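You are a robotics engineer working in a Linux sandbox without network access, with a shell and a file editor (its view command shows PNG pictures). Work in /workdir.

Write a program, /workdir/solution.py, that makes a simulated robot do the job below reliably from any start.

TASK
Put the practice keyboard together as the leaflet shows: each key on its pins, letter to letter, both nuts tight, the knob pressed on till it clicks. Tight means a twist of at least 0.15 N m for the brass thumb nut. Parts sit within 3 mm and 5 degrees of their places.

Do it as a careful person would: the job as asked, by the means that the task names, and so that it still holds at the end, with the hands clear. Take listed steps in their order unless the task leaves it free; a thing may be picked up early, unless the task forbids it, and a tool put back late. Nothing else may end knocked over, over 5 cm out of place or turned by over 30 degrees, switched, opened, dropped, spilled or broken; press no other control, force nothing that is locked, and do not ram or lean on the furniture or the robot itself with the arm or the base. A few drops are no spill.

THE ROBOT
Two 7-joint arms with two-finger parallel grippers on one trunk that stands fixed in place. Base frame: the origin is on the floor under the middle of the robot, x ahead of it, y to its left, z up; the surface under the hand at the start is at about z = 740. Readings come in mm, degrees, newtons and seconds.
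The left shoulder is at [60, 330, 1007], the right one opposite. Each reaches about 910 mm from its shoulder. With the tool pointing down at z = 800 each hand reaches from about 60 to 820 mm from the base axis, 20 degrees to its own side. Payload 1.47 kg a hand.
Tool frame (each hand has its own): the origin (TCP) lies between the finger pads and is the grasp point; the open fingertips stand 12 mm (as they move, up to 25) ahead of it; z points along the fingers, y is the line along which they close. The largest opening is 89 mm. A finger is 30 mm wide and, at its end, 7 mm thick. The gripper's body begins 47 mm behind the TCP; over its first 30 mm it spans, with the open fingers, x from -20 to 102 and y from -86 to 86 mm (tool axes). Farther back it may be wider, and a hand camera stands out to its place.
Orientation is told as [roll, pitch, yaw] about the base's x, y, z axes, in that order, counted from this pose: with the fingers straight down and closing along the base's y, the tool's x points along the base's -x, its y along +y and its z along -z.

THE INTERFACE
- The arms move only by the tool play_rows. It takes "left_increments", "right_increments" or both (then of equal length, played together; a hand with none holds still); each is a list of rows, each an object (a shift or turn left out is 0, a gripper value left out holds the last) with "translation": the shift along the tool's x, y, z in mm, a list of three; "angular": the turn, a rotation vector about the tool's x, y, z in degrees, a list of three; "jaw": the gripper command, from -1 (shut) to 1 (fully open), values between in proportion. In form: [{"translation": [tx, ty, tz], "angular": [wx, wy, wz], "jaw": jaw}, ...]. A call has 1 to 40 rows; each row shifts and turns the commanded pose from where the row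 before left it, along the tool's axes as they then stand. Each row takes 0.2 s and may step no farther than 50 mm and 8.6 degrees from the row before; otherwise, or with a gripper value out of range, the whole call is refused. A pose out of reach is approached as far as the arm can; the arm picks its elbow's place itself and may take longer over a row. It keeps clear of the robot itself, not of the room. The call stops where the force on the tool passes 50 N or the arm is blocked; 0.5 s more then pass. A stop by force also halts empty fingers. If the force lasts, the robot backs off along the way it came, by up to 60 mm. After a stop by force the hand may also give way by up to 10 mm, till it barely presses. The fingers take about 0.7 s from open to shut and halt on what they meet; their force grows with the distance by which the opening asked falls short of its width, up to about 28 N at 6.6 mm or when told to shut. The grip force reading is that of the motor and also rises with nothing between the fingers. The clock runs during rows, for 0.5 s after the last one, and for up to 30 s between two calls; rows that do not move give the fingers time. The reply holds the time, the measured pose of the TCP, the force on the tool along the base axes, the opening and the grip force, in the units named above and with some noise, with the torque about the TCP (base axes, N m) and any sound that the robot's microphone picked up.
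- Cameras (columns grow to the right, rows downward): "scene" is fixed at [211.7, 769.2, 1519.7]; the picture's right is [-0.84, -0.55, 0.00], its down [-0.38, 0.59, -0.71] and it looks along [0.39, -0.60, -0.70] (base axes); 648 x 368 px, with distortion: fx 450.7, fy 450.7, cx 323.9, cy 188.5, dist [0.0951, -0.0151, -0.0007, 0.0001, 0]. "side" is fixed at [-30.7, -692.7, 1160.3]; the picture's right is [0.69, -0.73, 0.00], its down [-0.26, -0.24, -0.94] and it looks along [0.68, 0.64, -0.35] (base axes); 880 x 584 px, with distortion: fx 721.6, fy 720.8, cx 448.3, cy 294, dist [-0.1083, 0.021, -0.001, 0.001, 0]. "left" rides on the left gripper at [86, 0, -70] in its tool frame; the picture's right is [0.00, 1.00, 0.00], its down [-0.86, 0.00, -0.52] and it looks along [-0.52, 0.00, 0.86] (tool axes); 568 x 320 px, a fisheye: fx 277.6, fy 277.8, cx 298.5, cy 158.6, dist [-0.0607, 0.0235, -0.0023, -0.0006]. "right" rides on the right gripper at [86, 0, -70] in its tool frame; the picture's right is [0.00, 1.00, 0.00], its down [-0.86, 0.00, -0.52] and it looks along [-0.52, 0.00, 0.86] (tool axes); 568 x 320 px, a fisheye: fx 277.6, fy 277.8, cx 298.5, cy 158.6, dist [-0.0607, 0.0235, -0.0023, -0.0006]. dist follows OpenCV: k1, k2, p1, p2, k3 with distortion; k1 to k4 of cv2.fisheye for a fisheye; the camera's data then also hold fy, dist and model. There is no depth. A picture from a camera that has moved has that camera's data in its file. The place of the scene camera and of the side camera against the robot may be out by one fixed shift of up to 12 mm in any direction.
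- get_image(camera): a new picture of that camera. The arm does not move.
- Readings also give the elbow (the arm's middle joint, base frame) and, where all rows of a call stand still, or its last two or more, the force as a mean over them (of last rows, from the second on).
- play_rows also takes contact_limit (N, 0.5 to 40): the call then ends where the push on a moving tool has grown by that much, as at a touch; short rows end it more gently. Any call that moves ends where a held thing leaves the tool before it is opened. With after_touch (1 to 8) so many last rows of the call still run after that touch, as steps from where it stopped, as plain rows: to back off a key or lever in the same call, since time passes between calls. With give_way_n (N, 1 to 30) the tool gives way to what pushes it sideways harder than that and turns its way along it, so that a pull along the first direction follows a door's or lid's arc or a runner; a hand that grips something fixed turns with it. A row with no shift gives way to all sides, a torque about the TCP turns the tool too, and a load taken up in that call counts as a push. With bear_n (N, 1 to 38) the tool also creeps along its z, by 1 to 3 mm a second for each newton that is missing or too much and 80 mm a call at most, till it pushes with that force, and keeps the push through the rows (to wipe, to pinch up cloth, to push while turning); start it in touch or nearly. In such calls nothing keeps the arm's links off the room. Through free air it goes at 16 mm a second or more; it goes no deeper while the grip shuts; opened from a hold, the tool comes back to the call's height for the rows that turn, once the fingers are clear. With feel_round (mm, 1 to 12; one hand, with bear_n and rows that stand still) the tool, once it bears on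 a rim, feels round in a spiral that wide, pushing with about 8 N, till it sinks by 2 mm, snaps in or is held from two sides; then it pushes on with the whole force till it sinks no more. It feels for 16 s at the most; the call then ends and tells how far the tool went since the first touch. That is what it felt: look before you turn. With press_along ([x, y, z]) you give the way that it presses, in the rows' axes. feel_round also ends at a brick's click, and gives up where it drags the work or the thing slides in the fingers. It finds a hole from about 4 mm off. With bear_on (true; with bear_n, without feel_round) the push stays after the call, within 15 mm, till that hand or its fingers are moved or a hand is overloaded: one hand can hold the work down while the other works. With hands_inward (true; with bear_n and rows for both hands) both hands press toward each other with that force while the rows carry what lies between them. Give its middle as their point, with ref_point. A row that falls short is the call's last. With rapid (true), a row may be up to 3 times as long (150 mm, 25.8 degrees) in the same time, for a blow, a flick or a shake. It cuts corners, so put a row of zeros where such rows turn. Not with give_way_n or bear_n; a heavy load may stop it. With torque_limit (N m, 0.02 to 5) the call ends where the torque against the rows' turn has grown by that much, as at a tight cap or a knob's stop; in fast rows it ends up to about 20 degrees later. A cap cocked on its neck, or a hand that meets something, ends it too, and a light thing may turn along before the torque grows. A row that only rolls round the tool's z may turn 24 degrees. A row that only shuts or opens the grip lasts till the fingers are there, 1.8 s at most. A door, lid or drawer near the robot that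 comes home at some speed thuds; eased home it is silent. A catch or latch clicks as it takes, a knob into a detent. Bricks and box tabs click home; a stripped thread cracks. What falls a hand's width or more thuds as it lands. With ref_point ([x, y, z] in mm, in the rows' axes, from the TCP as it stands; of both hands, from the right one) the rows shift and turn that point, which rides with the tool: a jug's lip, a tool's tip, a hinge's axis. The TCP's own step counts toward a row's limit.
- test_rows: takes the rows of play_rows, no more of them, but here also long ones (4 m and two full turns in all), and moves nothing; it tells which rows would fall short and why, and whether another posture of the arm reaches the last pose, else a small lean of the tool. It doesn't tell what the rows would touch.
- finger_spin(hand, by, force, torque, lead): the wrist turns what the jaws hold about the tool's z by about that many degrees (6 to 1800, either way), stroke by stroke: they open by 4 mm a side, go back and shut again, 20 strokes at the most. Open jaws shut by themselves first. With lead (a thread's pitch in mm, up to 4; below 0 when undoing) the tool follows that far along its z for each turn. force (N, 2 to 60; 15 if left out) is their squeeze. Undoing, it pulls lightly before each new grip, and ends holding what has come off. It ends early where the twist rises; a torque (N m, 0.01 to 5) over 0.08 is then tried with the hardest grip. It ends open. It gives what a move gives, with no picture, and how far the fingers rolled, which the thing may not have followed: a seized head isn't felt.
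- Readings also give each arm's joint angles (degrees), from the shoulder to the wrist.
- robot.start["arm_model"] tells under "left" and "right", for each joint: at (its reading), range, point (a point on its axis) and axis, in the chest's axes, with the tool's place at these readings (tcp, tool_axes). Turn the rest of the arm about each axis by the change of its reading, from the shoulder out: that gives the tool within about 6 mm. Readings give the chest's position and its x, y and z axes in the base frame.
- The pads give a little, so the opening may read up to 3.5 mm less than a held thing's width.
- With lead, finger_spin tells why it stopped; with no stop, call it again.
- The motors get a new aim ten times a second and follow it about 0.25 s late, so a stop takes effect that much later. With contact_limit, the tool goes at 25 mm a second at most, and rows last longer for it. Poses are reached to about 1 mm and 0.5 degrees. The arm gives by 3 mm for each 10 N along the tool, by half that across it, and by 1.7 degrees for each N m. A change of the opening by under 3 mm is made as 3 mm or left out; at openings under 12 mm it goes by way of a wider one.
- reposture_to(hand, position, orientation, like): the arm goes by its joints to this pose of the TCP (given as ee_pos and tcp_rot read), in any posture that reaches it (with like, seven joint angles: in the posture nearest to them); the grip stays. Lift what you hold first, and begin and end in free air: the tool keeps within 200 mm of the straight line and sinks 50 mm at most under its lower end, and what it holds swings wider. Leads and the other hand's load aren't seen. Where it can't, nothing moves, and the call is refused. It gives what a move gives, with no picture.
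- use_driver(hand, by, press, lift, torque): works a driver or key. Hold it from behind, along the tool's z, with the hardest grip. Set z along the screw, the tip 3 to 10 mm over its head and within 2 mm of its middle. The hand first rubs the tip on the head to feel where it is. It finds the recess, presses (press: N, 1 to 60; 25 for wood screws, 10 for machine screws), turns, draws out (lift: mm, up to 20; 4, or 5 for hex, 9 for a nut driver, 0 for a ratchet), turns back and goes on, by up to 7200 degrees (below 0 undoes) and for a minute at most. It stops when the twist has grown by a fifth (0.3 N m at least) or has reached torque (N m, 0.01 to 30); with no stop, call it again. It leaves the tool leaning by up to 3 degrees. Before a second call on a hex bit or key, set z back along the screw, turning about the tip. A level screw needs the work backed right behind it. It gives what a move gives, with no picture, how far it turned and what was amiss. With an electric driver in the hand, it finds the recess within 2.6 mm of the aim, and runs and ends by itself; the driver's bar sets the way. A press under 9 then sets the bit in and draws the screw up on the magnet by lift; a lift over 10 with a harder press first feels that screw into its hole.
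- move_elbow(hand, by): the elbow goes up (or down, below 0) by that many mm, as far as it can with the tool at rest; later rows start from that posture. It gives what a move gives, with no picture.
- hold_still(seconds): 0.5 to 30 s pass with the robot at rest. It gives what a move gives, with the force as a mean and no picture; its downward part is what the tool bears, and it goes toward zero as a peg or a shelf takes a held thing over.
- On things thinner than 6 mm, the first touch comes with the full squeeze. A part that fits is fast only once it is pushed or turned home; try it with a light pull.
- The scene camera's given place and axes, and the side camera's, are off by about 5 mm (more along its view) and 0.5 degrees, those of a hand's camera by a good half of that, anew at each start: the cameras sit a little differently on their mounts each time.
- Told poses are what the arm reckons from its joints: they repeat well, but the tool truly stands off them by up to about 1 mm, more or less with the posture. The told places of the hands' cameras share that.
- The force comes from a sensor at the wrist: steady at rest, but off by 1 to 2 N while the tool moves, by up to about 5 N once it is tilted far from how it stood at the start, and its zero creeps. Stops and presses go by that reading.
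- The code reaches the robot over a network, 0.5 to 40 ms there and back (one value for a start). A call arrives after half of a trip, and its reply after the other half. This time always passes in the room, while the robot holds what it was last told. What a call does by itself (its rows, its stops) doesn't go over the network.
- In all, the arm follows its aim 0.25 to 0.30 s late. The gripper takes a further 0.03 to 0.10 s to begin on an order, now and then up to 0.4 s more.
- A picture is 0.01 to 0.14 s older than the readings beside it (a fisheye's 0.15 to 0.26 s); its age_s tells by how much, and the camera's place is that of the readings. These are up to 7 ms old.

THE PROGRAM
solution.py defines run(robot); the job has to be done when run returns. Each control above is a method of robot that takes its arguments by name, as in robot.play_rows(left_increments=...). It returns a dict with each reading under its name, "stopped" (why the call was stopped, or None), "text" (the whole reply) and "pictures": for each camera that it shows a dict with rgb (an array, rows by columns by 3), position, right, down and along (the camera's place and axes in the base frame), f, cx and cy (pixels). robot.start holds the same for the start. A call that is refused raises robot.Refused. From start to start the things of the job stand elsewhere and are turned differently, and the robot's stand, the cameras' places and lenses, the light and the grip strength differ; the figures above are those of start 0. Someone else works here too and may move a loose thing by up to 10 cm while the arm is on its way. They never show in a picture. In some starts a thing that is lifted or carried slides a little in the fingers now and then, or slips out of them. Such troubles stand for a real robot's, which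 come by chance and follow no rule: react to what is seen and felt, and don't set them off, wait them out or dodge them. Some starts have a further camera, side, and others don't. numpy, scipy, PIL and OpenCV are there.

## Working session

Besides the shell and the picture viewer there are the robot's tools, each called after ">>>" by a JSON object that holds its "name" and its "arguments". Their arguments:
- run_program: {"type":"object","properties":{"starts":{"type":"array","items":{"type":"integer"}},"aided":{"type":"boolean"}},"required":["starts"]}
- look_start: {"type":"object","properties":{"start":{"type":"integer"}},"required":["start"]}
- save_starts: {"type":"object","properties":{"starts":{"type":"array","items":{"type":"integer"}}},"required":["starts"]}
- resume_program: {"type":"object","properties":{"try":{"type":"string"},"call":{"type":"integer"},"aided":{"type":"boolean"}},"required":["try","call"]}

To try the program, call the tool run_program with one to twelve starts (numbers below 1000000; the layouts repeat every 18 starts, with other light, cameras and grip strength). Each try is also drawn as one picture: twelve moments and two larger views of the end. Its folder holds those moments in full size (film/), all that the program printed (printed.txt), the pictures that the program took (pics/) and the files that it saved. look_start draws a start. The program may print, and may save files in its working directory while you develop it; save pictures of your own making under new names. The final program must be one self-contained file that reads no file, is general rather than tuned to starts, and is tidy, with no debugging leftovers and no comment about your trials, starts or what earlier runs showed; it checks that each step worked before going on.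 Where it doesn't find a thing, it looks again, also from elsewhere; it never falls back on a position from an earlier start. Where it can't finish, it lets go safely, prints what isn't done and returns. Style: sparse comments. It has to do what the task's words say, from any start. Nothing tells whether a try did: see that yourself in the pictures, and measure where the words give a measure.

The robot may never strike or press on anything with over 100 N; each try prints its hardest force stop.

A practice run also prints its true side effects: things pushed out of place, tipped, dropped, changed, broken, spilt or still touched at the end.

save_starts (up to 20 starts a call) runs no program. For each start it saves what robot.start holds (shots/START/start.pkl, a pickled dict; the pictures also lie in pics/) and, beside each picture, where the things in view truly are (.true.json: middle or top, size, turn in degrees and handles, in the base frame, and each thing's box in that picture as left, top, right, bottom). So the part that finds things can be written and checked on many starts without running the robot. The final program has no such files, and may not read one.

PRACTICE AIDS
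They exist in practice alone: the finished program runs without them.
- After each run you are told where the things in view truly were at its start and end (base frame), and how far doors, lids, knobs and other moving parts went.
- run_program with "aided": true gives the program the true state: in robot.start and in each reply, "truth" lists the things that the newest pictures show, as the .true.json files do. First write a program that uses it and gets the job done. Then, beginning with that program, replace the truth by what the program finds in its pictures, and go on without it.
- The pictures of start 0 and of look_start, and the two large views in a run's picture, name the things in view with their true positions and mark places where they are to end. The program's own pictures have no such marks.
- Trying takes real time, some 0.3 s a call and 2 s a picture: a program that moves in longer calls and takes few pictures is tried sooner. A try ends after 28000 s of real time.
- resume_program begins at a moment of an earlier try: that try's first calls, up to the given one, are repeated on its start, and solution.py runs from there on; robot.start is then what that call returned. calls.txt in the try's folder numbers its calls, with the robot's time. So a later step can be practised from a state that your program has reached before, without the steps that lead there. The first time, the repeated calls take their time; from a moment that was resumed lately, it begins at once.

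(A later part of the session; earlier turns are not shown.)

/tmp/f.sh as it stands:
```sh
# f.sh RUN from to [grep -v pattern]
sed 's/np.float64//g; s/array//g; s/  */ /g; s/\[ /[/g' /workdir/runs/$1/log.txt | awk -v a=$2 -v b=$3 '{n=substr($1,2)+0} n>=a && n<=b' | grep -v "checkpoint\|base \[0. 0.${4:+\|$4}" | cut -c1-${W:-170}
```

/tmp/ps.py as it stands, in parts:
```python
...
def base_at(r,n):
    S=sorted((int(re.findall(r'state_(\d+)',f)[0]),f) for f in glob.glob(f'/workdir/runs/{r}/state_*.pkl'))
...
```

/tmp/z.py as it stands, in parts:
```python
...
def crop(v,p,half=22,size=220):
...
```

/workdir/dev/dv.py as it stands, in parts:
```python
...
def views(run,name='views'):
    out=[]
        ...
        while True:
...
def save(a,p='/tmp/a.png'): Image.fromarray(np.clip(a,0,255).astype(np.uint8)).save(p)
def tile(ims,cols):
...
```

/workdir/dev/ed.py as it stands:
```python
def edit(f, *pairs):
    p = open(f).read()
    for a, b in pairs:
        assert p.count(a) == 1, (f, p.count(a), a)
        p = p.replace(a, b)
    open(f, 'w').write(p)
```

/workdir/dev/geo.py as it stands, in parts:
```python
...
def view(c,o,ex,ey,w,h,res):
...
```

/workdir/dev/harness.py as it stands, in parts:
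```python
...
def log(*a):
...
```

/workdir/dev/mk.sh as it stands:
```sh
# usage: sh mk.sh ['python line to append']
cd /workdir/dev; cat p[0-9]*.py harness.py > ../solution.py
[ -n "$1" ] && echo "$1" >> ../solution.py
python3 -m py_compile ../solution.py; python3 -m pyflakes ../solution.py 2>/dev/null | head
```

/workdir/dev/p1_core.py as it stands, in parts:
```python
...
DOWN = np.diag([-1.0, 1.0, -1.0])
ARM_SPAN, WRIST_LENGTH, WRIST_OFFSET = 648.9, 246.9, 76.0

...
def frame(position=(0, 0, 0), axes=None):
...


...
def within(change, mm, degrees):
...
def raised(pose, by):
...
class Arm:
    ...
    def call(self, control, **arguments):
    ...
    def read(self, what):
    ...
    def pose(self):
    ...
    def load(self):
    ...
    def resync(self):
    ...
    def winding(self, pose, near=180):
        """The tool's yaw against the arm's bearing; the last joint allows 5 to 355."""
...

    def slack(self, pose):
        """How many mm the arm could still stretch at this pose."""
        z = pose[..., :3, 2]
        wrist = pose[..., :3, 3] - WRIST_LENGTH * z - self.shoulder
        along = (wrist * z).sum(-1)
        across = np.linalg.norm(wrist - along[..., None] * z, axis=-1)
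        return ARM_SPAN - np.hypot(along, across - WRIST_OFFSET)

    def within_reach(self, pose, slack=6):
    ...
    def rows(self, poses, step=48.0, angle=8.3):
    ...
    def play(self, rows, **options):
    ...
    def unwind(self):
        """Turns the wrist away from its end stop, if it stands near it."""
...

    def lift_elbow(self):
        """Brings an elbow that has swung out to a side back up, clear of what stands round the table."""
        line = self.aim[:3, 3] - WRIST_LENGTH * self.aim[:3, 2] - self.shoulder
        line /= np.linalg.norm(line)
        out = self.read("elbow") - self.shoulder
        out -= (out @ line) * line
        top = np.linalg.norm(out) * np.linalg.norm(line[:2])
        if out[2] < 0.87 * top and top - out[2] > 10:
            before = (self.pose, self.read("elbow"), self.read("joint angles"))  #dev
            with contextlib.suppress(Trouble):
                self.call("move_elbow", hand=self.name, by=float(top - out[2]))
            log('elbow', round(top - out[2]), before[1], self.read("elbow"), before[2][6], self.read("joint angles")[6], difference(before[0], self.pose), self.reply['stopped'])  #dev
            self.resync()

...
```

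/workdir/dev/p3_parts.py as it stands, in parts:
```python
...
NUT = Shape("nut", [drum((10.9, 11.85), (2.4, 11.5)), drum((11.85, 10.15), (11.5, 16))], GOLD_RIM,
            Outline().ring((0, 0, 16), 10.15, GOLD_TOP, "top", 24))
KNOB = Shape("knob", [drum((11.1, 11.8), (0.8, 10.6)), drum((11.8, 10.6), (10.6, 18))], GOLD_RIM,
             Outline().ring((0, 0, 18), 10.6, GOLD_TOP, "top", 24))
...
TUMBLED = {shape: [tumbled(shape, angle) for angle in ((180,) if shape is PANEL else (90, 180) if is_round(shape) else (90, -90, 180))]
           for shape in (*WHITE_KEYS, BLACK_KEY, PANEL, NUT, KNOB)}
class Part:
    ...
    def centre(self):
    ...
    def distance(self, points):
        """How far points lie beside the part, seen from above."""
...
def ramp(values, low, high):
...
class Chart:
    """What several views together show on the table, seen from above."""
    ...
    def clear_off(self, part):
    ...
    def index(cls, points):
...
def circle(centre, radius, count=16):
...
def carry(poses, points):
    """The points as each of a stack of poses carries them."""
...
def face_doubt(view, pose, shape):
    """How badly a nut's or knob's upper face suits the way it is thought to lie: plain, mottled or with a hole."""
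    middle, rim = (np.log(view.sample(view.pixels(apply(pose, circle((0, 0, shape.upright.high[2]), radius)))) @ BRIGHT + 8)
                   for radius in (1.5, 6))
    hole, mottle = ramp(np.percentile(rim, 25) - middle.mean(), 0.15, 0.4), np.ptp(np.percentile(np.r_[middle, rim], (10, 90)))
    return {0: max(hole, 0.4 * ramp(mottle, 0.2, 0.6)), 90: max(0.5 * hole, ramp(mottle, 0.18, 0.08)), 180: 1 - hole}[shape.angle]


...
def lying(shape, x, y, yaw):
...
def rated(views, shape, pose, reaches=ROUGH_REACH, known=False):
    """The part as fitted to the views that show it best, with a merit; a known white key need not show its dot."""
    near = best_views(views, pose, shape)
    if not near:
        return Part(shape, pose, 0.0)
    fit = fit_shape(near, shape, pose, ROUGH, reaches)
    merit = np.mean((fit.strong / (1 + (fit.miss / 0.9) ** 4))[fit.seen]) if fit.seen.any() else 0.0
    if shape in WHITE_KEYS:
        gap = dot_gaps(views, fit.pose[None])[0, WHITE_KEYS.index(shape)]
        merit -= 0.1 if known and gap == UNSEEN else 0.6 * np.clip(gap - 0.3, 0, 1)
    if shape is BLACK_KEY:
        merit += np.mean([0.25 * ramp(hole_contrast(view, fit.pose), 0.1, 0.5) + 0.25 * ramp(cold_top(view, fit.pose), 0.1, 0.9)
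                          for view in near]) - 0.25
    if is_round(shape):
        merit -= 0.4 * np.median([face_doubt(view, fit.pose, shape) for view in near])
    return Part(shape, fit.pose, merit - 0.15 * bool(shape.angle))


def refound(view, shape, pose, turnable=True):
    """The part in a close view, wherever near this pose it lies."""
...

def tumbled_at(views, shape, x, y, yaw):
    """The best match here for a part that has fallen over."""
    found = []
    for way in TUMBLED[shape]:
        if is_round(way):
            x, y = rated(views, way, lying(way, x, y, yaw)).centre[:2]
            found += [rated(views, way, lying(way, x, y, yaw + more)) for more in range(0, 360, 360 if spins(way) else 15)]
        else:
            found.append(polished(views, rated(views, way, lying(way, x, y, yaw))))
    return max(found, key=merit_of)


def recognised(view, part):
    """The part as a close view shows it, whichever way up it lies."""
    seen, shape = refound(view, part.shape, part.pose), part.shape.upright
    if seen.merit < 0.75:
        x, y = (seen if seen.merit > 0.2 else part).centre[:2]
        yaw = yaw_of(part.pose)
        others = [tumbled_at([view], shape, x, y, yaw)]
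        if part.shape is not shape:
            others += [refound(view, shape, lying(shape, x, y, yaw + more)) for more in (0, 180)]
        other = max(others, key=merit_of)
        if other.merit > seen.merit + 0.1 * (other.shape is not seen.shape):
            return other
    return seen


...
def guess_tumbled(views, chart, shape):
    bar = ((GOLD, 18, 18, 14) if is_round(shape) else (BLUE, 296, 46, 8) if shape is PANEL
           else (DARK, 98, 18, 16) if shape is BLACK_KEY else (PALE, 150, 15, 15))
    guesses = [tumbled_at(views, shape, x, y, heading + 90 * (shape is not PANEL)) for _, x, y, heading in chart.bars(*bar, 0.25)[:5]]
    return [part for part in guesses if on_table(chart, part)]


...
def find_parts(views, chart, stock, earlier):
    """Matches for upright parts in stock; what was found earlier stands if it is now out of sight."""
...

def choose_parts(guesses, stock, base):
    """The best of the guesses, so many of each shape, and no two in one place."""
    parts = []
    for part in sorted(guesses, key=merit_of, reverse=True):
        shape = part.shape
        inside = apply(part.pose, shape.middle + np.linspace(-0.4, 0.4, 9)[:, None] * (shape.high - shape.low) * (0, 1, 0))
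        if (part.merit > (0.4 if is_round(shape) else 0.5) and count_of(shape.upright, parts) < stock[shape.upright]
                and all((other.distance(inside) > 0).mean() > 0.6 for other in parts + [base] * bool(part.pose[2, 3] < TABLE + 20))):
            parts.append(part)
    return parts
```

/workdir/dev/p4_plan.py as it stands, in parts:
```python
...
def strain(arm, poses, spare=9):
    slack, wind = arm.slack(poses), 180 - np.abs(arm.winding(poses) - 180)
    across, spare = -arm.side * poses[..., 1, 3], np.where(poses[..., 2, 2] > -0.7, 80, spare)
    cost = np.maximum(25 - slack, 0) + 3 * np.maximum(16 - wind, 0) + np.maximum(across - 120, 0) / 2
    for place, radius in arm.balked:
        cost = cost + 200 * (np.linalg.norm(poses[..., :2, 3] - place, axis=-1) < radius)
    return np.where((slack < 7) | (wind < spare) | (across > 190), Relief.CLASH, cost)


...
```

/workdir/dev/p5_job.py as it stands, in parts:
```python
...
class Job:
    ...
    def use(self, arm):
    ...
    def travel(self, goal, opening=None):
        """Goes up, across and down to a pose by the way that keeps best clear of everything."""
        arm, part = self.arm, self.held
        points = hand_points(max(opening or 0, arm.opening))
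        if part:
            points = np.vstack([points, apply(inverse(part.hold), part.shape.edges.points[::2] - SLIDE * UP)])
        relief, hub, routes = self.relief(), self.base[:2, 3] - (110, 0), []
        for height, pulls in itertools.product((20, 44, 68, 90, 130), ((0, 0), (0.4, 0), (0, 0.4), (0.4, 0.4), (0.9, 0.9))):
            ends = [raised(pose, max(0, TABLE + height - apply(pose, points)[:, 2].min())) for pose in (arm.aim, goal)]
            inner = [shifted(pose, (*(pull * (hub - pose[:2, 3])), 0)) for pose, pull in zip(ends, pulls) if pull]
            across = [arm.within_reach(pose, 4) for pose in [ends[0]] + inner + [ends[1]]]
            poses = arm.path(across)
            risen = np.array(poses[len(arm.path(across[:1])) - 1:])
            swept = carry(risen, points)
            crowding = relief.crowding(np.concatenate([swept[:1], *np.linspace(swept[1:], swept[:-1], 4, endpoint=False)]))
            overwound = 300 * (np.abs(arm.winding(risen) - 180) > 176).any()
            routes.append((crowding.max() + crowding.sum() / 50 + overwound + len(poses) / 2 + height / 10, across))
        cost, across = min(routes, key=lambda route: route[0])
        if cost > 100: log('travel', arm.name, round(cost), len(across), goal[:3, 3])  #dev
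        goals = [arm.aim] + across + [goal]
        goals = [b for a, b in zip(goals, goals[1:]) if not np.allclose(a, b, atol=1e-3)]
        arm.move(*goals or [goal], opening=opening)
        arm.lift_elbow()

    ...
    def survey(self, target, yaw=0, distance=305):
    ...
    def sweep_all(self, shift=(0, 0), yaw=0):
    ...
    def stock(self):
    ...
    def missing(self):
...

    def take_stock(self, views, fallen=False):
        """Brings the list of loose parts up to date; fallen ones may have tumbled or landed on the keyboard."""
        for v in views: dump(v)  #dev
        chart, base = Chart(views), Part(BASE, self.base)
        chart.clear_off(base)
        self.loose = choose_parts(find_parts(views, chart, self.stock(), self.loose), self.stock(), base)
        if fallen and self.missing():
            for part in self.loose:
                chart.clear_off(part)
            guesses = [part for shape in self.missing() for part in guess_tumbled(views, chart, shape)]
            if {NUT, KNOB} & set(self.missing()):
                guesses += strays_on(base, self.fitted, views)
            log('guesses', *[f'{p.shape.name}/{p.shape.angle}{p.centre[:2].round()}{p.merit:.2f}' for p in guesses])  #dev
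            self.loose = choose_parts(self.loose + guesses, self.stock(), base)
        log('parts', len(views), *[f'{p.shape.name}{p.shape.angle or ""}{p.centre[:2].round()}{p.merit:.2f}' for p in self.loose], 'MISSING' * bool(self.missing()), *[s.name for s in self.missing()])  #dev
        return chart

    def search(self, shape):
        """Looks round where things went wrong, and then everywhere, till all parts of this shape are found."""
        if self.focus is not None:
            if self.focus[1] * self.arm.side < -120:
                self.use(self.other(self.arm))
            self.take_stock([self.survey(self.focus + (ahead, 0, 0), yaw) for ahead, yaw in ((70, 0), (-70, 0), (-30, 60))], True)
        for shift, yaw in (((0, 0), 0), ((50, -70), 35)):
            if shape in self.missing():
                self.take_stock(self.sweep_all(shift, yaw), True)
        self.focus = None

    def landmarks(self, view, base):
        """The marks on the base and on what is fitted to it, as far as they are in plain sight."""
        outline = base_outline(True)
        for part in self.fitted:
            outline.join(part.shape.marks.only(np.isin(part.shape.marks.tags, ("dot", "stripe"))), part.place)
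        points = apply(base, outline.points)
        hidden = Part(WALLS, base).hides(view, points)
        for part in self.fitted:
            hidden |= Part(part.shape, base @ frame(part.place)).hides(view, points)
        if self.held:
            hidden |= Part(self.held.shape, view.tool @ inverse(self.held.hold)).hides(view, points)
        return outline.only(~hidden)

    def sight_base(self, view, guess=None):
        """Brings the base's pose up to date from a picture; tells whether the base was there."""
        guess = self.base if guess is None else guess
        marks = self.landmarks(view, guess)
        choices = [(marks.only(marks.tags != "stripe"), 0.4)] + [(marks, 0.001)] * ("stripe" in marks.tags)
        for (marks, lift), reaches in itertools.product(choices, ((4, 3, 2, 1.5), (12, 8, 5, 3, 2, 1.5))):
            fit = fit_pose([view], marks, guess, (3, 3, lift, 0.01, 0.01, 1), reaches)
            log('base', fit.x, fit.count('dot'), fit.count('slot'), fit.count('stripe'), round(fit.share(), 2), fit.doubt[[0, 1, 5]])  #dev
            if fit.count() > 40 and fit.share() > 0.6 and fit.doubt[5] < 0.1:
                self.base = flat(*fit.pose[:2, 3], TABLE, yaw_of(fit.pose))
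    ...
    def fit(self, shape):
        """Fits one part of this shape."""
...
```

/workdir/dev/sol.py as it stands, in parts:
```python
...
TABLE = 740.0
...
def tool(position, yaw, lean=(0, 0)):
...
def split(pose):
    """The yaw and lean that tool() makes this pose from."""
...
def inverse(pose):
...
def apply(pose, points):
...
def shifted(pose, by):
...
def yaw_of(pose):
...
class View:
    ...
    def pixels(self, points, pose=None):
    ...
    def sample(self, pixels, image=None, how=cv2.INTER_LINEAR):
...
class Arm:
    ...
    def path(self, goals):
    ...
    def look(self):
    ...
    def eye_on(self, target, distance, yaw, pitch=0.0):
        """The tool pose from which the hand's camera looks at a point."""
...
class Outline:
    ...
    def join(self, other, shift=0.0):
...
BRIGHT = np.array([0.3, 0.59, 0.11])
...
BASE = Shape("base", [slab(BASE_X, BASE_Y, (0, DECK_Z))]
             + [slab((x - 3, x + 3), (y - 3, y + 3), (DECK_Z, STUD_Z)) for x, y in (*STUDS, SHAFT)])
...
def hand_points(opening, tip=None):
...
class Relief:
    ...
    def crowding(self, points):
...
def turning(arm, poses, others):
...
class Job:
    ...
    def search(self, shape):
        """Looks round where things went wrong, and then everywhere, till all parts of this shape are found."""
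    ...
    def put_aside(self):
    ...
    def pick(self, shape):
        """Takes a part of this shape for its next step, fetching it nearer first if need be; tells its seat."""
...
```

```bash
cd /workdir; W=150 sh /tmp/f.sh 019_start3 869 1002 'base \|elbow\|gripped' | grep -v "^\[[0-9]* [0-9]*\] view.*xx" | awk '/view/{v=v" "$4; next} {print "(v"v") "$0; v=""}' | cut -c1-170;  W=150 sh /tmp/f.sh 019_start2 823 1011 'base \|elbow\|gripped' | awk '/view/{v=v" "$4; next} {print "(v"v") "$0; v=""}' | cut -c1-170; cat /tmp/z.py /tmp/ps.py | head -60
```

```text
(v) [869 1731] TROUBLE provoked [486.2 487.2 877.7]
(v 120 121 122) [883 1745] guesses knob/180[465. 508.]0.75 knob/90[707. 188.]0.04
(v) [883 1745] parts 3 knob180[465. 508.]0.75 
(v) [883 1745] plan knob 180 [464.74 508.16 748.61] left 10 39.6
(v 123) [886 1757] take knob 180 180 0.39 0 [-0.31 -1.11 0.02 0. 0. 0.52]
(v) [886 1757] TROUBLE the knob is not where it was [425.4 469. 807.6]
(v 124 125 126) [897 1775] parts 3 knob[465. 509.]0.40 
(v) [897 1775] plan knob 0 [464.89 508.75 749.41] left 11 39.6
(v 127) [900 1778] take knob 0 180 0.65 0 [-0.66 -0.06 -0.06 0. 0. -0.04]
(v) [900 1778] TROUBLE the knob lies another way [464.2 508.7 831.7]
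(v) [902 1782] plan knob 180 [464.61 508.16 748.55] left 10 39.6
(v 128) [905 1790] take knob 180 180 0.45 0 [-0.34 -0.89 0.05 0. -0. 0.75]
(v) [911 1802] laid 4.420186709832024 23.6
(v) [913 1804] plan knob 90 [457.99 408.05 751.67] left 7 39.40033106937401
(v 129) [916 1809] take knob 90 90 0.48 0 [-7.27 2.36 0.05 -0. 0. 0.61]
(v) [922 1822] laid 4.450900586100715 24.0
(v) [924 1824] plan knob 0 [458. 384. 749.4] left 8 39.6
(v 130) [927 1831] take knob 0 0 0.9 0.57 [0.38 -1.15 -0.15 0. 0. 0.19]
(v) [934 1841] DROP knob 59 [459.2 383.6 877.3]
(v) [936 1844] TROUBLE provoked [459.1 382.7 878.5]
(v 131 132 133) [950 1858] guesses knob/180[477. 332.]0.74
(v) [950 1858] parts 3 knob180[477. 332.]0.74 
(v) [950 1858] plan knob 180 [477.18 331.86 748.6 ] left 4 39.6
(v 134) [953 1869] take knob 180 180 0.43 0 [-0.36 -0.64 0.01 -0. 0. -0.8 ]
(v) [953 1869] TROUBLE the knob is not where it was [423. 317.3 808.2]
(v 135 136 137) [966 1891] parts 3 knob[478. 333.]0.40 
(v) [966 1891] plan knob 0 [477.55 332.53 749.39] left 5 39.6
(v 138) [969 1895] take knob 0 180 0.65 0 [-0.44 0.1 -0.06 0. -0. -0.29]
(v) [969 1895] TROUBLE the knob lies another way [477. 332.5 831.4]
(v) [971 1898] plan knob 180 [477.12 332.4 748.52] left 5 39.6
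(v 139) [974 1906] take knob 180 180 0.42 0 [-0.29 -0.2 0.03 -0. 0. 0.05]
(v) [974 1906] TROUBLE the knob is not where it was [423.8 318.7 808.2]
(v 140 141 142) [985 1926] guesses knob/180[476. 332.]0.75 knob/90[694. 226.]0.08 nut/0[650. -63.]0.70
(v) [985 1926] parts 3 knob180[476. 332.]0.75 
(v) [985 1926] plan knob 180 [476.32 332.26 748.73] left 4 39.6
(v 143) [988 1934] take knob 180 180 0.42 0 [-1.73 0.21 0.04 -0. 0. -0.4 ]
(v) [988 1934] TROUBLE the knob is not where it was [421.6 318.2 808.1]
(v 144 145 146) [999 1954] guesses knob/180[477. 332.]0.75 knob/90[690. 226.]0.15 nut/0[651. -64.]0.73
(v) [999 1954] parts 3 knob180[477. 332.]0.75 
(v) [999 1954] plan knob 180 [476.83 332.19 748.67] left 4 39.6
(v 147) [1002 1963] take knob 180 180 0.41 0 [-0.73 -0.51 0.03 0. 0. 0.45]
(v) [1002 1963] TROUBLE the knob is not where it was [423.7 316.1 808. ]
(v) [823 1685] TROUBLE provoked [665.4 531.5 878.4]
(v 115 116 117) [837 1699] parts 3 knob[675. 233.]0.56 
(v) [837 1699] plan knob 0 [674.79 233.14 749.41] left 1105 39.6
(v) [837 1699] drag knob left 1123 [674.79 233.14 782.55] [36. 0. 0.]
(v) [837 1699] TROUBLE the knob cannot be taken where it lies [610.2 487. 937.6]
(v 118 119 120) [848 1713] guesses knob/90[664. 532.]0.12 knob/90[641. 292.]0.12 knob/90[678. -43.]-0.20
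(v) [848 1713] parts 3 MISSING knob
(v 121 122 123 124 125 126 127 128 129 130) [879 1755] parts 10 knob[665. 529.]0.46 
(v) [879 1755] plan knob 0 [664.67 528.72 749.94] left 30 39.6
(v 131) [883 1762] take knob 0 0 0.35 0.42 [-3.95 -2.06 0.02 0. -0. -0.41]
(v) [883 1762] TROUBLE the knob is not where it was [665.3 528.9 831.2]
(v 132 133 134) [894 1775] parts 3 knob[675. 234.]0.59 
(v) [894 1775] plan knob 0 [674.72 233.82 749.41] left 1105 39.6
(v) [894 1775] drag knob left 1124 [674.72 233.82 782.55] [36. 0. 0.]
(v) [894 1775] TROUBLE the knob cannot be taken where it lies [608.9 484.3 937.9]
(v 135 136 137) [905 1790] guesses knob/90[665. 533.]0.11 knob/90[642. 293.]0.08 knob/90[678. -47.]-0.22
(v) [905 1790] parts 3 MISSING knob
(v 138 139 140 141 142 143 144 145 146 147) [936 1829] parts 10 knob[665. 529.]0.47 
(v) [936 1829] plan knob 0 [664.65 529.11 749.99] left 30 39.6
(v 148) [941 1845] take knob 0 0 0.5 0.4 [2.26 -0.99 -0.04 0. -0. -0.42]
(v) [948 1855] DROP knob 76 [667. 527.7 879.4]
(v) [950 1859] TROUBLE provoked [667.3 528.4 878.5]
(v 149 150 151) [964 1880] parts 3 knob[675. 233.]0.56 
(v) [964 1880] plan knob 0 [674.74 233.35 749.41] left 1105 39.6
(v) [964 1880] drag knob left 1124 [674.74 233.35 782.55] [36. 0. 0.]
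(v) [964 1880] TROUBLE the knob cannot be taken where it lies [611.4 483.6 938. ]
(v 152 153 154) [975 1895] parts 3 knob[519. 525.]0.49 
(v) [975 1895] plan knob 0 [519.37 525.24 749.58] left 9 39.6
(v 155) [979 1907] take knob 0 0 0.35 0.42 [2.35 0.57 -0.02 0. 0. -0.38]
(v) [979 1907] TROUBLE the knob is not where it was [519.5 525. 832.1]
(v 156 157 158) [991 1929] parts 3 knob[521. 525.]0.68 
(v) [991 1929] plan knob 0 [521.14 525.32 749.43] left 9 39.6
(v 159) [995 1941] take knob 0 0 0.37 0.38 [0.31 0.48 -0.02 0. -0. 0.16]
(v) [995 1941] TROUBLE the knob is not where it was [520.9 526. 830.9]
(v 160 161 162) [1007 1962] parts 3 knob[521. 525.]0.67 
(v) [1007 1962] plan knob 0 [520.58 525.18 749.55] left 9 39.6
(v 163) [1011 1974] take knob 0 0 0.36 0.39 [0.99 -1.45 0.02 -0. -0. -0.28]
(v) [1011 1974] TROUBLE the knob is not where it was [520. 526. 830.9]
import sys; sys.path.insert(0,'/workdir/dev')
from dv import *
def crop(v,p,half=22,size=220):
    px=v.pixels(np.array([p],float))[0]
    d=np.linalg.norm(v.pose[:3,3]-p); h=half*v.focal[0]/d
    M=np.array([[-2*h/size,0,px[0]+h],[0,-2*h/size,px[1]+h]],np.float32)
    return cv2.warpAffine(v.rgb,M,(size,size),flags=cv2.INTER_CUBIC|cv2.WARP_INVERSE_MAP)
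if __name__=='__main__':
    ims=[]
    V=views('016_start41')
    p=apply(V[27].tool,(0,0,60+25)); p[2]=748; print(p)
    for i in (24,25,26,27): ims.append(crop(V[i],p))
    for i in (32,37):
        p=apply(V[i].tool,(0,0,60+25)); p[2]=748; ims.append(crop(V[i],p))
    V=views('014_start39')
    for i in (74,75,76,80,81,82): ims.append(crop(V[i],np.array([586,-73,750.])))
    V=views('017_start64')
    for i in (64,67,68,71):
        p=apply(V[i].tool,(0,0,60+22)); p[2]=748; ims.append(crop(V[i],p))
    V=views('014_start53')
    for i in (99,100,104):
        p=apply(V[i].tool,(0,0,60+22)); p[2]=748; ims.append(crop(V[i],p))
    save(tile(ims,6))
import sys,gzip,glob,re; sys.path.insert(0,'/workdir/dev')
from dv import *
def base_at(r,n):
    S=sorted((int(re.findall(r'state_(\d+)',f)[0]),f) for f in glob.glob(f'/workdir/runs/{r}/state_*.pkl'))
    return pickle.load(gzip.open([f for c,f in S if c>=n][0]))['base']
def draw(v,pts,s=2,col=(0,255,0),a=None):
    if a is None: a=cv2.resize(255*(v.rgb/255)**0.7,None,fx=s,fy=s,interpolation=cv2.INTER_CUBIC)
    for q in v.pixels(pts): cv2.circle(a,tuple(((q+.5)*s-.5).round().astype(int).tolist()),1,col,-1)
    return a
if __name__=='__main__':
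  ims=[]
  for r,k in (('014_start36',62),('014_start46',72),('014_start46',73),('014_start47',60)):
    v=views(r)[k]; seat=base_at(r,v.call)@frame((-2,64,DECK_Z))
    fit=fit_shape([v],PANEL,seat,(0.4,0.4,3,.2,1.5,.3),((6,4),(2,1.5))); o=PANEL.outline(v,fit.pose); P=apply(fit.pose,o.points)
    print(fit.x,fit.share(),fit.share('rim'),fit.share('stripe'),fit.share('hole'))
    a=draw(v,P[fit.good],2); a=draw(v,P[~fit.good],2,(255,0,0),a); ims.append(a[::-1,::-1][100:500,100:1000])
  save(tile(ims,2))
```

```bash
cd /workdir; cat > /tmp/q.py <<'E'
import sys; sys.path.insert(0,'/tmp')
from z import *
ims=[]
for r,p,ks in (('019_start3',(465,508,749),(120,121,122,123,127,128)),('019_start3',(450,407,752),(129,)),('019_start3',(458,384,749),(130,)),('019_start2',(664,531,750),(115,116,131,148)),('019_start2',(521,525,750),(152,153,154,155)),('019_start2',(675,233,750),(115,116)),('019_start1',(511,175*-1,751),(None,)),):
    V=views(r)
    for k in ks:
        if k is None: continue
        ims.append(crop(V[k],np.array(p,float),24,200))
save(tile(ims,6))
E
python3 /tmp/q.py
```

```text
(no output)
```

View /tmp/a.png

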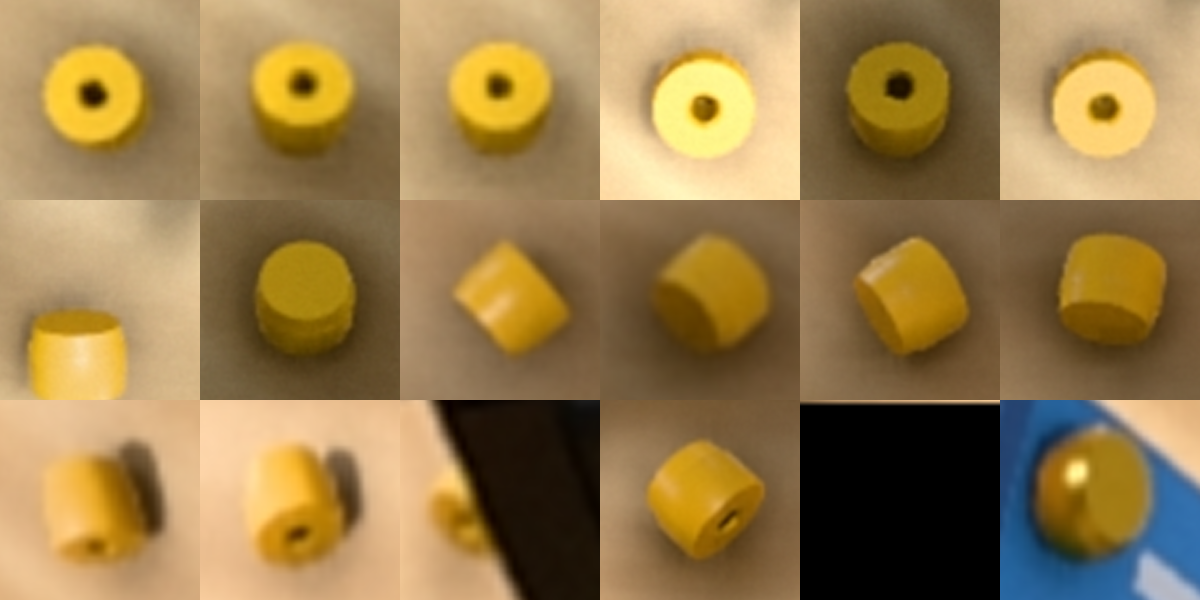

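```bash
cd /workdir; cat > /tmp/sl.py <<'E'
import sys; sys.path.insert(0,'/tmp')
from ps import *
for f in sorted(glob.glob('/workdir/runs/01[1-9]_start*/log.txt')):
    r=f.split('/')[3]; last=''; tg=0
    for l in open(f):
        if ' take ' in l: last=' '.join(l.split()[3:5])
        if 'gripped' in l: tg=int(l.split()[1][:-1])
        if 'TROUBLE' in l and ('left the tool' in l or 'slipped' in l):
            p=np.array([float(x) for x in re.findall(r'\[([^\]]*)\]',l)[-1].split()]); n=int(l.split()[0][1:])
            try: b=base_at(r,n)
            except: continue
            print(r,n,last,'dt',int(l.split()[1][:-1])-tg,p.round(),'dist to base',round(float(Part(BASE,b).distance(p))))
E
python3 /tmp/sl.py; ls runs | grep -c '01[1-9]_'
```

```text
013_start11 57 black key dt 1 [ 459. -229.  791.] dist to base 171
013_start12 459 top panel dt 3 [765. 216. 854.] dist to base 52
013_start15 483 nut (np.float64(0.87), dt 9 [639. -46. 836.] dist to base 0
013_start15 485 nut (np.float64(0.87), dt 13 [646. -51. 869.] dist to base 0
014_start43 381 top panel dt 1 [734.  56. 781.] dist to base 71
014_start49 312 B (np.float64(0.96), dt 2 [398. -34. 845.] dist to base 82
014_start49 367 high C dt 2 [642. 234. 862.] dist to base 47
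014_start50 226 E (np.float64(0.96), dt 4 [488. 140. 847.] dist to base 0
014_start53 127 black key dt 2 [ 620. -138.  876.] dist to base 28
014_start53 416 nut (np.float64(0.88), dt 1 [ 597. -195.  781.] dist to base 85
015_start53 70 top panel dt 2 [314. 112. 859.] dist to base 167
016_start41 98 nut 0.84 dt 3 [ 515. -142.  822.] dist to base 83
017_start54 174 low C dt 2 [621. 424. 858.] dist to base 236
017_start62 184 black key dt 2 [375. 122. 791.] dist to base 105
017_start63 327 B 0.91 dt 2 [741. 492. 868.] dist to base 267
017_start68 119 black key dt 3 [457. 445. 872.] dist to base 159
019_start1 545 A 0 dt 3 [454.  26. 847.] dist to base 27
019_start10 201 black key dt 4 [ 458. -184.  894.] dist to base 126
019_start3 639 high C dt 2 [659. 314. 785.] dist to base 77
56
```

```bash
cd /workdir/dev; mkdir -p bak2; cp p[0-9]*.py bak2/; cat > /tmp/e.py <<'E'
import sys; sys.path.insert(0,'/workdir/dev')
from ed import edit
edit('p1_core.py',
('ARM_SPAN, WRIST_LENGTH, WRIST_OFFSET = 648.9, 246.9, 76.0','UPPER_ARM, FOREARM, FOREARM_SKEW, WRIST_LENGTH, WRIST_OFFSET = 297.7, 351.2, 12.75, 246.9, 76.0'),
('''    def slack(self, pose):
        """How many mm the arm could still stretch at this pose."""
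        z = pose[..., :3, 2]
        wrist = pose[..., :3, 3] - WRIST_LENGTH * z - self.shoulder
        along = (wrist * z).sum(-1)
        across = np.linalg.norm(wrist - along[..., None] * z, axis=-1)
        return ARM_SPAN - np.hypot(along, across - WRIST_OFFSET)
''','''    def wrist(self, pose):
        """The way from the shoulder to the wrist at this pose."""
        z = pose[..., :3, 2]
        behind = pose[..., :3, 3] - WRIST_LENGTH * z - self.shoulder
        across = behind - (behind * z).sum(-1, keepdims=True) * z
        return behind - WRIST_OFFSET * across / np.linalg.norm(across, axis=-1, keepdims=True)

    def slack(self, pose):
        """How many mm the arm could still stretch at this pose."""
        return UPPER_ARM + FOREARM - np.linalg.norm(self.wrist(pose), axis=-1)

    def bend(self, pose):
        """How many degrees the hand is bent down from the forearm; at 0 the wrist flips over."""
        wrist, z = self.wrist(pose), pose[..., :3, 2]
        length, level = np.linalg.norm(wrist, axis=-1), np.linalg.norm(wrist[..., :2], axis=-1)
        slope = np.arccos(np.clip((length ** 2 + FOREARM ** 2 - UPPER_ARM ** 2) / (2 * length * FOREARM), -1, 1))
        slope += math.radians(FOREARM_SKEW) - np.arctan2(wrist[..., 2], level)
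        return np.degrees(np.arcsin(-z[..., 2] * np.cos(slope) - (z * wrist)[..., :2].sum(-1) / level * np.sin(slope)))
'''),
('''    def lift_elbow(self):''','''    def unflip(self):
        """Takes an arm whose wrist has flipped over back to its usual posture, high over the table."""
        angles = self.read("joint angles")
        if angles[5] < 0 or abs(angles[4]) > 100:
            self.play(self.rows([raised(self.aim, 1040 - self.aim[2, 3])]))
            self.call("reposture_to", hand=self.name, position=[440, 120 * self.side, 1060],
                      orientation=[0, 0, 90 * self.side], like=[*map(float, angles[:4]), 0, 80, -60])
            log('unflip', angles, self.read("joint angles"), self.pose[:3, 3])  #dev
            self.resync()
            self.lift_elbow()

    def lift_elbow(self):'''))
edit('p4_plan.py',
('''    slack, wind = arm.slack(poses), 180 - np.abs(arm.winding(poses) - 180)
    across, spare = -arm.side * poses[..., 1, 3], np.where(poses[..., 2, 2] > -0.7, 80, spare)
    cost = np.maximum(25 - slack, 0) + 3 * np.maximum(16 - wind, 0) + np.maximum(across - 120, 0) / 2
''','''    """How hard these poses are on the arm; a hand may lean steeply only in the middle of the table."""
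    slack, bend, wind = arm.slack(poses), arm.bend(poses), 180 - np.abs(arm.winding(poses) - 180)
    across, aside = -arm.side * poses[..., 1, 3], np.abs(poses[..., 1, 3] - WRIST_LENGTH * poses[..., 1, 2])
    cost = np.maximum(25 - slack, 0) + 3 * np.maximum(16 - wind, 0) + 3 * np.maximum(22 - bend, 0) + np.maximum(across - 120, 0) / 2
    steep = (poses[..., 2, 2] > -0.7) & ((wind < 80) | (aside > 280))
'''),
('(slack < 7) | (wind < spare) | (across > 190)','(slack < 7) | (bend < 10) | (wind < spare) | (across > 190) | steep'))
E
python3 /tmp/e.py; cat > /tmp/bt.py <<'E'
import sys; sys.path.insert(0,'/workdir/dev')
from dv import *
import re
st=pickle.load(open('/workdir/shots/0/start.pkl','rb'))
class R: start=st
A={n:Arm(R,n) for n in('left','right')}
E=[]
for f in glob.glob('/workdir/runs/017_*/mycalls.txt'):
    for l in open(f):
        m=re.search(r"'(left|right)",l); t=re.sub(r'\{.*?\}','',l); g=re.findall(r'\[[^\]]*\]',t)
        if not m or len(g)<6: continue
        j=eval(g[4]); p=frame(eval(g[0]),Rotation.from_euler('xyz',eval(g[1]),degrees=True).as_matrix()@DOWN)
        b=np.degrees(np.arcsin(np.sin(np.radians(j[5]))*np.cos(np.radians(j[4]))))
        E.append((b,A[m.group(1)].bend(p),split(p)[1]@split(p)[1]))
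E=np.array(E); print(len(E),np.percentile(E[:,1]-E[:,0],(0,1,10,50,90,99,100)))
k=E[:,1]<22; print(k.sum(),np.c_[E[k][:,:2],np.sqrt(E[k][:,2])][::4].round())
E
python3 /tmp/bt.py
```

```text
4213 [-8.84 -1.76  0.02  1.    7.01 24.5  44.96]
59 [[ 19.  17.  24.]
 [ 19.  18.  16.]
 [ 16.  15.  36.]
 [  3.  -5.  36.]
 [ 19.  18.  16.]
 [ 17.  16.  16.]
 [  2.  -3.  36.]
 [ -5. -14.  36.]
 [ 14.  19.  32.]
 [ 18.  18.  16.]
 [ 21.  21.  16.]
 [  5.  -3.  36.]
 [  9.   6.  25.]
 [-19. -21.  32.]
 [ 18.  16.  24.]]
```

```bash
cd /workdir/dev; cat > /tmp/e.py <<'E'
import sys; sys.path.insert(0,'/workdir/dev')
from ed import edit
edit('p3_parts.py',
('''    """How badly a nut's or knob's upper face suits the way it is thought to lie: plain, mottled or with a hole."""
    middle, rim = (np.log(view.sample(view.pixels(apply(pose, circle((0, 0, shape.upright.high[2]), radius)))) @ BRIGHT + 8)
                   for radius in (1.5, 6))
    hole, mottle = ramp(np.percentile(rim, 25) - middle.mean(), 0.15, 0.4), np.ptp(np.percentile(np.r_[middle, rim], (10, 90)))
    return {0: max(hole, 0.4 * ramp(mottle, 0.2, 0.6)), 90: max(0.5 * hole, ramp(mottle, 0.18, 0.08)), 180: 1 - hole}[shape.angle]
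''','''    """How far the end of a nut or knob that a view shows belies its pose: the lower one has a hole, the upper none."""
    pose, shape = pose @ shape.roll, shape.upright
    eye = apply(inverse(pose), view.pose[:3, 3]) - shape.middle
    facing = eye[2] / np.linalg.norm(eye)
    middle, rim = (np.log(view.sample(view.pixels(apply(pose, circle((0, 0, shape.high[2] * (facing > 0)), radius)))) @ BRIGHT + 8)
                   for radius in (1.5, 6))
    hole = ramp(np.percentile(rim, 35) - middle.mean(), 0.08, 0.25)
    return ramp(abs(facing), 0.15, 0.3) * (hole if facing > 0 else 1 - hole)
'''),
('''        merit -= 0.4 * np.median([face_doubt(view, fit.pose, shape) for view in near])
    return Part(shape, fit.pose, merit - 0.15 * bool(shape.angle))
''','''        merit -= 0.4 * np.mean([face_doubt(view, fit.pose, shape) for view in near])
    return Part(shape, fit.pose, merit)
'''),
('''def tumbled_at(views, shape, x, y, yaw):
    """The best match here for a part that has fallen over."""
    found = []
    for way in TUMBLED[shape]:
''','''def best_way(views, ways, x, y, yaw):
    """The best match here among the ways in which a part may lie."""
    found = []
    for way in ways:
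'''),
('''    return max(found, key=merit_of)


def recognised(view, part):
    """The part as a close view shows it, whichever way up it lies."""
    seen, shape = refound(view, part.shape, part.pose), part.shape.upright
    if seen.merit < 0.75:
        x, y = (seen if seen.merit > 0.2 else part).centre[:2]
        yaw = yaw_of(part.pose)
        others = [tumbled_at([view], shape, x, y, yaw)]
        if part.shape is not shape:
            others += [refound(view, shape, lying(shape, x, y, yaw + more)) for more in (0, 180)]
        other = max(others, key=merit_of)
        if other.merit > seen.merit + 0.1 * (other.shape is not seen.shape):
            return other
    return seen
''','''    log('ways', *[f'{w.angle}:{max(p.merit for p in found if p.shape is w):.2f}' for w in ways]) if len(ways) > len(TUMBLED[ways[0].upright]) else 0  #dev
    return max(found, key=merit_of)
'''),
('[tumbled_at(views, shape, x, y, heading','[best_way(views, TUMBLED[shape], x, y, heading'),
('def choose_parts(guesses, stock, base):\n    """The best of the guesses, so many of each shape, and no two in one place."""',
 'def choose_parts(guesses, stock, taken):\n    """The best of the guesses, so many of each shape, no two in one place and none on the table where it is taken."""'),
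('parts + [base] * bool(','parts + taken * bool('))
edit('p5_job.py',
('''            inner = [shifted(pose, (*(pull * (hub - pose[:2, 3])), 0)) for pose, pull in zip(ends, pulls) if pull]
''','''            inner = [tool(pose[:3, 3] + (*(pull * (hub - pose[:2, 3])), 0), split(pose)[0], split(pose)[1] * (1 - pull))
                     for pose, pull in zip(ends, pulls) if pull]
'''),
('''            overwound = 300 * (np.abs(arm.winding(risen) - 180) > 176).any()
            routes.append((crowding.max() + crowding.sum() / 50 + overwound + len(poses) / 2 + height / 10, across))
''','''            faults = (300 * (np.abs(arm.winding(risen) - 180) > 176).any() + 20 * max(0, 8 - arm.bend(risen).min())
                      + 60 * max(0, TABLE + 14 - swept[..., 2].min()))
            routes.append((crowding.max() + crowding.sum() / 50 + faults + len(poses) / 2 + height / 10, across))
'''),
('''    def take_stock(self, views, fallen=False):''','''    def take_stock(self, views, fallen=False, refuted=()):'''),
('''        chart.clear_off(base)
        self.loose = choose_parts(find_parts(views, chart, self.stock(), self.loose), self.stock(), base)
''','''        chart.clear_off(base)
        self.loose = choose_parts(find_parts(views, chart, self.stock(), self.loose), self.stock(), [base, *refuted])
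'''),
('choose_parts(self.loose + guesses, self.stock(), base)','choose_parts(self.loose + guesses, self.stock(), [base, *refuted])'),
('''        if self.focus is not None:
            if self.focus[1] * self.arm.side < -120:
                self.use(self.other(self.arm))
            self.take_stock([self.survey(self.focus + (ahead, 0, 0), yaw) for ahead, yaw in ((70, 0), (-70, 0), (-30, 60))], True)
        for shift, yaw in (((0, 0), 0), ((50, -70), 35)):
            if shape in self.missing():
                self.take_stock(self.sweep_all(shift, yaw), True)
        self.focus = None
''','''        if self.focus is not None:
            self.use(self.arm_for(self.focus))
            self.review(shape, [self.survey(self.focus + (ahead, 0, 0), yaw) for ahead, yaw in ((70, 0), (-70, 0), (-30, 60))])
        for shift, yaw in (((0, 0), 0), ((50, -70), 35)):
            if shape in self.missing():
                self.review(shape, self.sweep_all(shift, yaw))
        self.focus = None

    def review(self, shape, views):
        """Takes stock anew and inspects the parts of this shape that have turned up."""
        known, refuted = [part for part in self.loose if part.shape.upright is shape], []
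        for _ in range(3):
            others = [part for part in self.loose if part not in known]
            self.loose = others
            self.take_stock(views, True, refuted + known)
            return

    def inspect(self, part):
        """Looks at a part from three sides to learn how it lies; tells whether it is there at all."""
        arm, relief, shape = self.use(self.arm_for(part.centre)), self.relief(), part.shape.upright
        goals = np.array([arm.eye_on(part.centre, 190, yaw_of(part.pose) + yaw) for yaw in (0, 180, 90, 270)])
        costs = relief.crowding(carry(goals, hand_points(89))) + np.maximum(60 - relief.room[Chart.index(goals[:, :3, 3])], 0)
        views = []
        for goal in sorted(goals[costs < 40][:3], key=lambda goal: turning(arm, goal, arm.aim)):
            self.travel(goal, 89)
            views.append(arm.look())
        seen = best_way(views, [shape, *TUMBLED[shape]], *part.centre[:2], yaw_of(part.pose)) if views else part
        log('inspect', shape.name, part.shape.angle, '->', seen.shape.angle, len(views), round(seen.merit, 2), seen.centre, round(yaw_of(seen.pose)))  #dev
        part.shape, part.pose, part.merit = seen.shape, seen.pose, seen.merit
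        return seen.merit > 0.5
'''))
E
echo drafted
```

```text
drafted
```

```bash
cd /workdir/dev; python3 - <<'E'
s=open('/tmp/e.py').read()
a=s.index('    def review(self, shape, views):'); b=s.index("'''))\n",a)
s=s[:a]+'''    def review(self, shape, views):
        """Takes stock anew and inspects each part of this shape that has turned up on the table."""
        refuted = []
        for _ in range(3):
            known = self.loose
            self.take_stock(views, True, refuted)
            fresh = [part for part in self.loose if part.shape.upright is shape and part.pose[2, 3] < TABLE + 20
                     and not any(old.shape is part.shape and math.dist(old.centre, part.centre) < 5 for old in known)]
            wrong = [part for part in fresh if not self.inspect(part)]
            if not wrong:
                return
            refuted += wrong

    def inspect(self, part):
        """Looks at a part from three sides to learn how it lies; strikes it off the list if it is not there."""
        arm, shape = self.use(self.arm_for(part.centre)), part.shape.upright
        goals = np.array([arm.eye_on(part.centre, 190, yaw_of(part.pose) + yaw, most=345) for yaw in (0, 180, 90, 270)])
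        free = (self.relief().crowding(carry(goals, hand_points(89))) < 30) & (goals[:, 2, 2] < -0.75) & (arm.bend(goals) > 10)
        views = []
        for goal in sorted(goals[free][:3], key=lambda goal: turning(arm, goal, arm.aim)):
            self.travel(goal, 89)
            views.append(arm.look())
        seen = best_way(views, [shape, *TUMBLED[shape]], *part.centre[:2], yaw_of(part.pose)) if views else part
        log('inspect', shape.name, part.shape.angle, '->', seen.shape.angle, len(views), round(seen.merit, 2), seen.centre, round(yaw_of(seen.pose)))  #dev
        if seen.merit < 0.5:
            self.loose.remove(part)
            return False
        part.shape, part.pose, part.merit = seen.shape, seen.pose, seen.merit
        return True
'''+"""'''),
('''    def park(self, arm):''','''    def arm_for(self, place):
        return self.other(self.arm) if place[1] * self.arm.side < -120 else self.arm

    def park(self, arm):'''),
('seen = recognised(view, part)','seen = refound(view, shape, part.pose)'),
('if seen.shape in (NUT, KNOB) else 0','if shape in (NUT, KNOB) else 0'),
("shape.angle, seen.shape.angle, round(seen.merit, 2), round(other","shape.angle, round(seen.merit, 2), round(other"),
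('''        part.shape, part.pose = seen.shape, seen.pose
        if seen.shape is not shape or not within(moved, 25, 15):''','''        part.pose = seen.pose
        if not within(moved, 25, 15):'''),
('''        part.shape = shape
        self.put_aside()
''','''        part.shape = shape
        self.put_aside()
        self.inspect(part)
'''),
('''        for _ in range(2):
            ways = [part.shape for part in self.loose if part.shape.upright is shape]
            if ways and shape not in ways:
                self.pick(ways[0])
''','''        for _ in range(4):
            ways = [part.shape for part in self.loose if part.shape.upright is shape]
            if ways and shape not in ways:
                self.pick(min(ways, key=lambda way: abs(way.angle)))
'''),
('''            arm.unwind()
            return self.put_aside()''','''            arm.unflip()
            arm.unwind()
            return self.put_aside()'''),
('''8, 5)
        arm.unwind()''','''8, 5)
        arm.unflip()
        arm.unwind()'''))
edit('p1_core.py',('def eye_on(self, target, distance, yaw, pitch=0.0):','def eye_on(self, target, distance, yaw, pitch=0.0, most=270):'),
('if 15 < self.winding(pose) < 270:','if 15 < self.winding(pose) < most:'))
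"""
open('/tmp/e.py','w').write(s)
E
python3 /tmp/e.py && sh mk.sh && grep -n "angle" p3_parts.py | head -30; cat t_find.py | head -40; cat t_plan.py | head -50
```

```text
12:    angles = np.arange(24) * np.pi / 12
13:    return tuple(np.stack([r * np.cos(angles), r * np.sin(angles), 0 * angles + z], 1) for r, z in zip(radii, zs))
21:        self.upright, self.angle, self.roll = self, 0, np.eye(4)
103:    return is_round(shape) and shape.angle != 90
106:def tumbled(shape, angle):
107:    """A part as it comes to rest when rolled over by about this angle."""
115:    axes = turn([angle, 0, 0] if shape is PANEL else [0, angle, 0])
122:    rolled.upright, rolled.angle, rolled.roll = shape, angle, roll
126:TUMBLED = {shape: [tumbled(shape, angle) for angle in ((180,) if shape is PANEL else (90, 180) if is_round(shape) else (90, -90, 180))]
145:        middle, size, angle = cv2.minAreaRect(corners)
146:        local = (np.asarray(points)[..., :2] - middle) @ turn([0, 0, angle])[:2, :2]
241:        for angle in np.arange(0, 180, 450 / length) if length > width else [0]:
242:            c, s = math.cos(math.radians(angle)), math.sin(math.radians(angle))
249:            heading[score > best] = angle
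397:    log('ways', *[f'{w.angle}:{max(p.merit for p in found if p.shape is w):.2f}' for w in ways]) if len(ways) > len(TUMBLED[ways[0].upright]) else 0  #dev
from dv import *
import time,pickle
BASES=pickle.load(open('/workdir/dev/bases.pkl','rb'))
def nm(n): return n.replace(' piano key','').replace('note ','').replace('brass thumb ','').replace(' key','').lower()
def survey(r):
    V=views(r)
    if r[:3]=='006': return [V[i] for i in (4,5,6,7,12,13,14,15)]
    if r[:3] in('007','008'): return [V[i] for i in (4,5,6,7,8,13,14,15,16)]
    return views(r,'survey')[:12]
def check(parts,start,verbose=False):
    T=truth(start); out=[]; used=set()
    for t in T:
        c=[(np.linalg.norm(p.centre[:2]-t['centre'][:2]),i) for i,p in enumerate(parts) if nm(p.shape.name)==nm(t['name'])]
        if not c or min(c)[0]>10: out.append(f"MISS {t['name']} {t['centre']}"); continue
        d,i=min(c); used.add(i); p=parts[i]
        e=wrap(yaw_of(p.pose)-t['yaw'])
        if p.shape is NUT: e=0
        if p.shape is PANEL: e=wrap(2*e)/2
        if verbose or d>3 or abs(e)>2 or p.merit<.68: out.append(f"{p.shape.name} d{d:.1f} a{e:.1f} m{p.merit:.2f}")
    for i,p in enumerate(parts):
        if i not in used: out.append(f"{'' if p.shape is KNOB else 'EXTRA '}{p.shape.name} {p.centre[:2].round()} m{p.merit:.2f}")
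    return out
if __name__=='__main__':
    ims=[]
    for r in sys.argv[1:]:
        V=survey(r); t=time.time(); ch=Chart(V); n=int(r.split('start')[1]); base=Part(BASE,flat(*BASES[n%18],740,-90)); ch.clear_off(base)
        STOCK={s:len(p) for s,p in STEPS}; parts=choose_parts(find_parts(V,ch,STOCK,[]),STOCK,base); print(r,round(time.time()-t,1),*check(parts,n),sep=' | ')
        print('   round',[f"{rated(V,NUT,p.pose).merit:.2f}/{rated(V,KNOB,p.pose).merit:.2f}" for p in parts if is_round(p.shape)],flush=True)
        c=ch.classes; im=c[...,0,None]*[255,255,255]+c[...,1,None]*[255,0,255]+c[...,2,None]*[255,200,0]+c[...,3,None]*[0,0,255]+ch.bare[...,None]*[70,50,30]
        room=room_on(ch.bare,ch.cover,parts+[base]); im[np.abs(room)<3]=(0,255,0); im[np.abs(room-30)<1]=(0,120,0)
        ims.append(im[::-1,::-1])
    save(tile(ims,2),"/tmp/charts.png")
from dv import *
from ov import shape_of
from t_find import BASES
import time
class R: pass
def seats_for(shape,base,k=0):
    if shape in WHITE_KEYS: return [base@frame((LOW_C_X+PITCH*WHITE_KEYS.index(shape),0,FELT_Z))]
    if shape is BLACK_KEY: return [base@frame((SLOT_X[s],0,FELT_Z)) for s in BLACK_SLOTS]
    if shape is PANEL: return twins(shape,base@frame((-2,64,DECK_Z)))
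    return [t for p in STUDS for t in twins(shape,base@frame((*p,51.5)))]
for s in map(int,sys.argv[1:]):
    r=R(); r.start=pickle.load(open(f'/workdir/shots/{s}/start.pkl','rb')); arms=[Arm(r,'left'),Arm(r,'right')]
    bx,by=BASES[s]; base=flat(bx,by,740,-90)
    x,y=np.mgrid[:Chart.size[0],:Chart.size[1]]*2.+Chart.corner[:,None,None]
    bare=(x>bx-380)&(x<bx+380)&(y<by+680)&(y>by-530)&~((x>bx+225)&(abs(y-by)<210))&~((y<by-485)&(x>bx-130)&(x<bx+280))
    room=room_on(bare,1.0+0*x,[]); parts=[]
    for t in truth(s):
        sh=shape_of(t['name']); parts.append(Part(sh,lying(sh,*t['centre'][:2],t['yaw'])))
    order=[BLACK_KEY]+WHITE_KEYS+[PANEL,NUT]
    parts.sort(key=lambda p:order.index(p.shape)); out=[]; t0=time.time()
    while parts:
        p=parts.pop(0); rel=Relief(parts+[Part(BASE,base)],room); seats=seats_for(p.shape,base)
        g,pose,seat=plan_fitting(arms,p,seats,rel)
        if g.cost>100:
            f,spot=plan_fetching(arms,p,seats,rel)
            if f is None: out.append(f'{p.shape.name}{p.centre[:2].round()} NONE'); continue
            b=f.before; sk=wrap(split(b)[0]-split(f.after)[0])
            out.append(f"{p.shape.name[:6]}{p.centre[:2].round()} d{g.cost:.0f} f{f.cost:.0f} {f.arm.name[0]} at{b[:2,3].round()} sk{sk:.0f} ln{split(f.after)[1].round()} >{spot[:2,3].round()}")
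    print(s,f'{time.time()-t0:.0f}s',*out,sep='\n   ')
```

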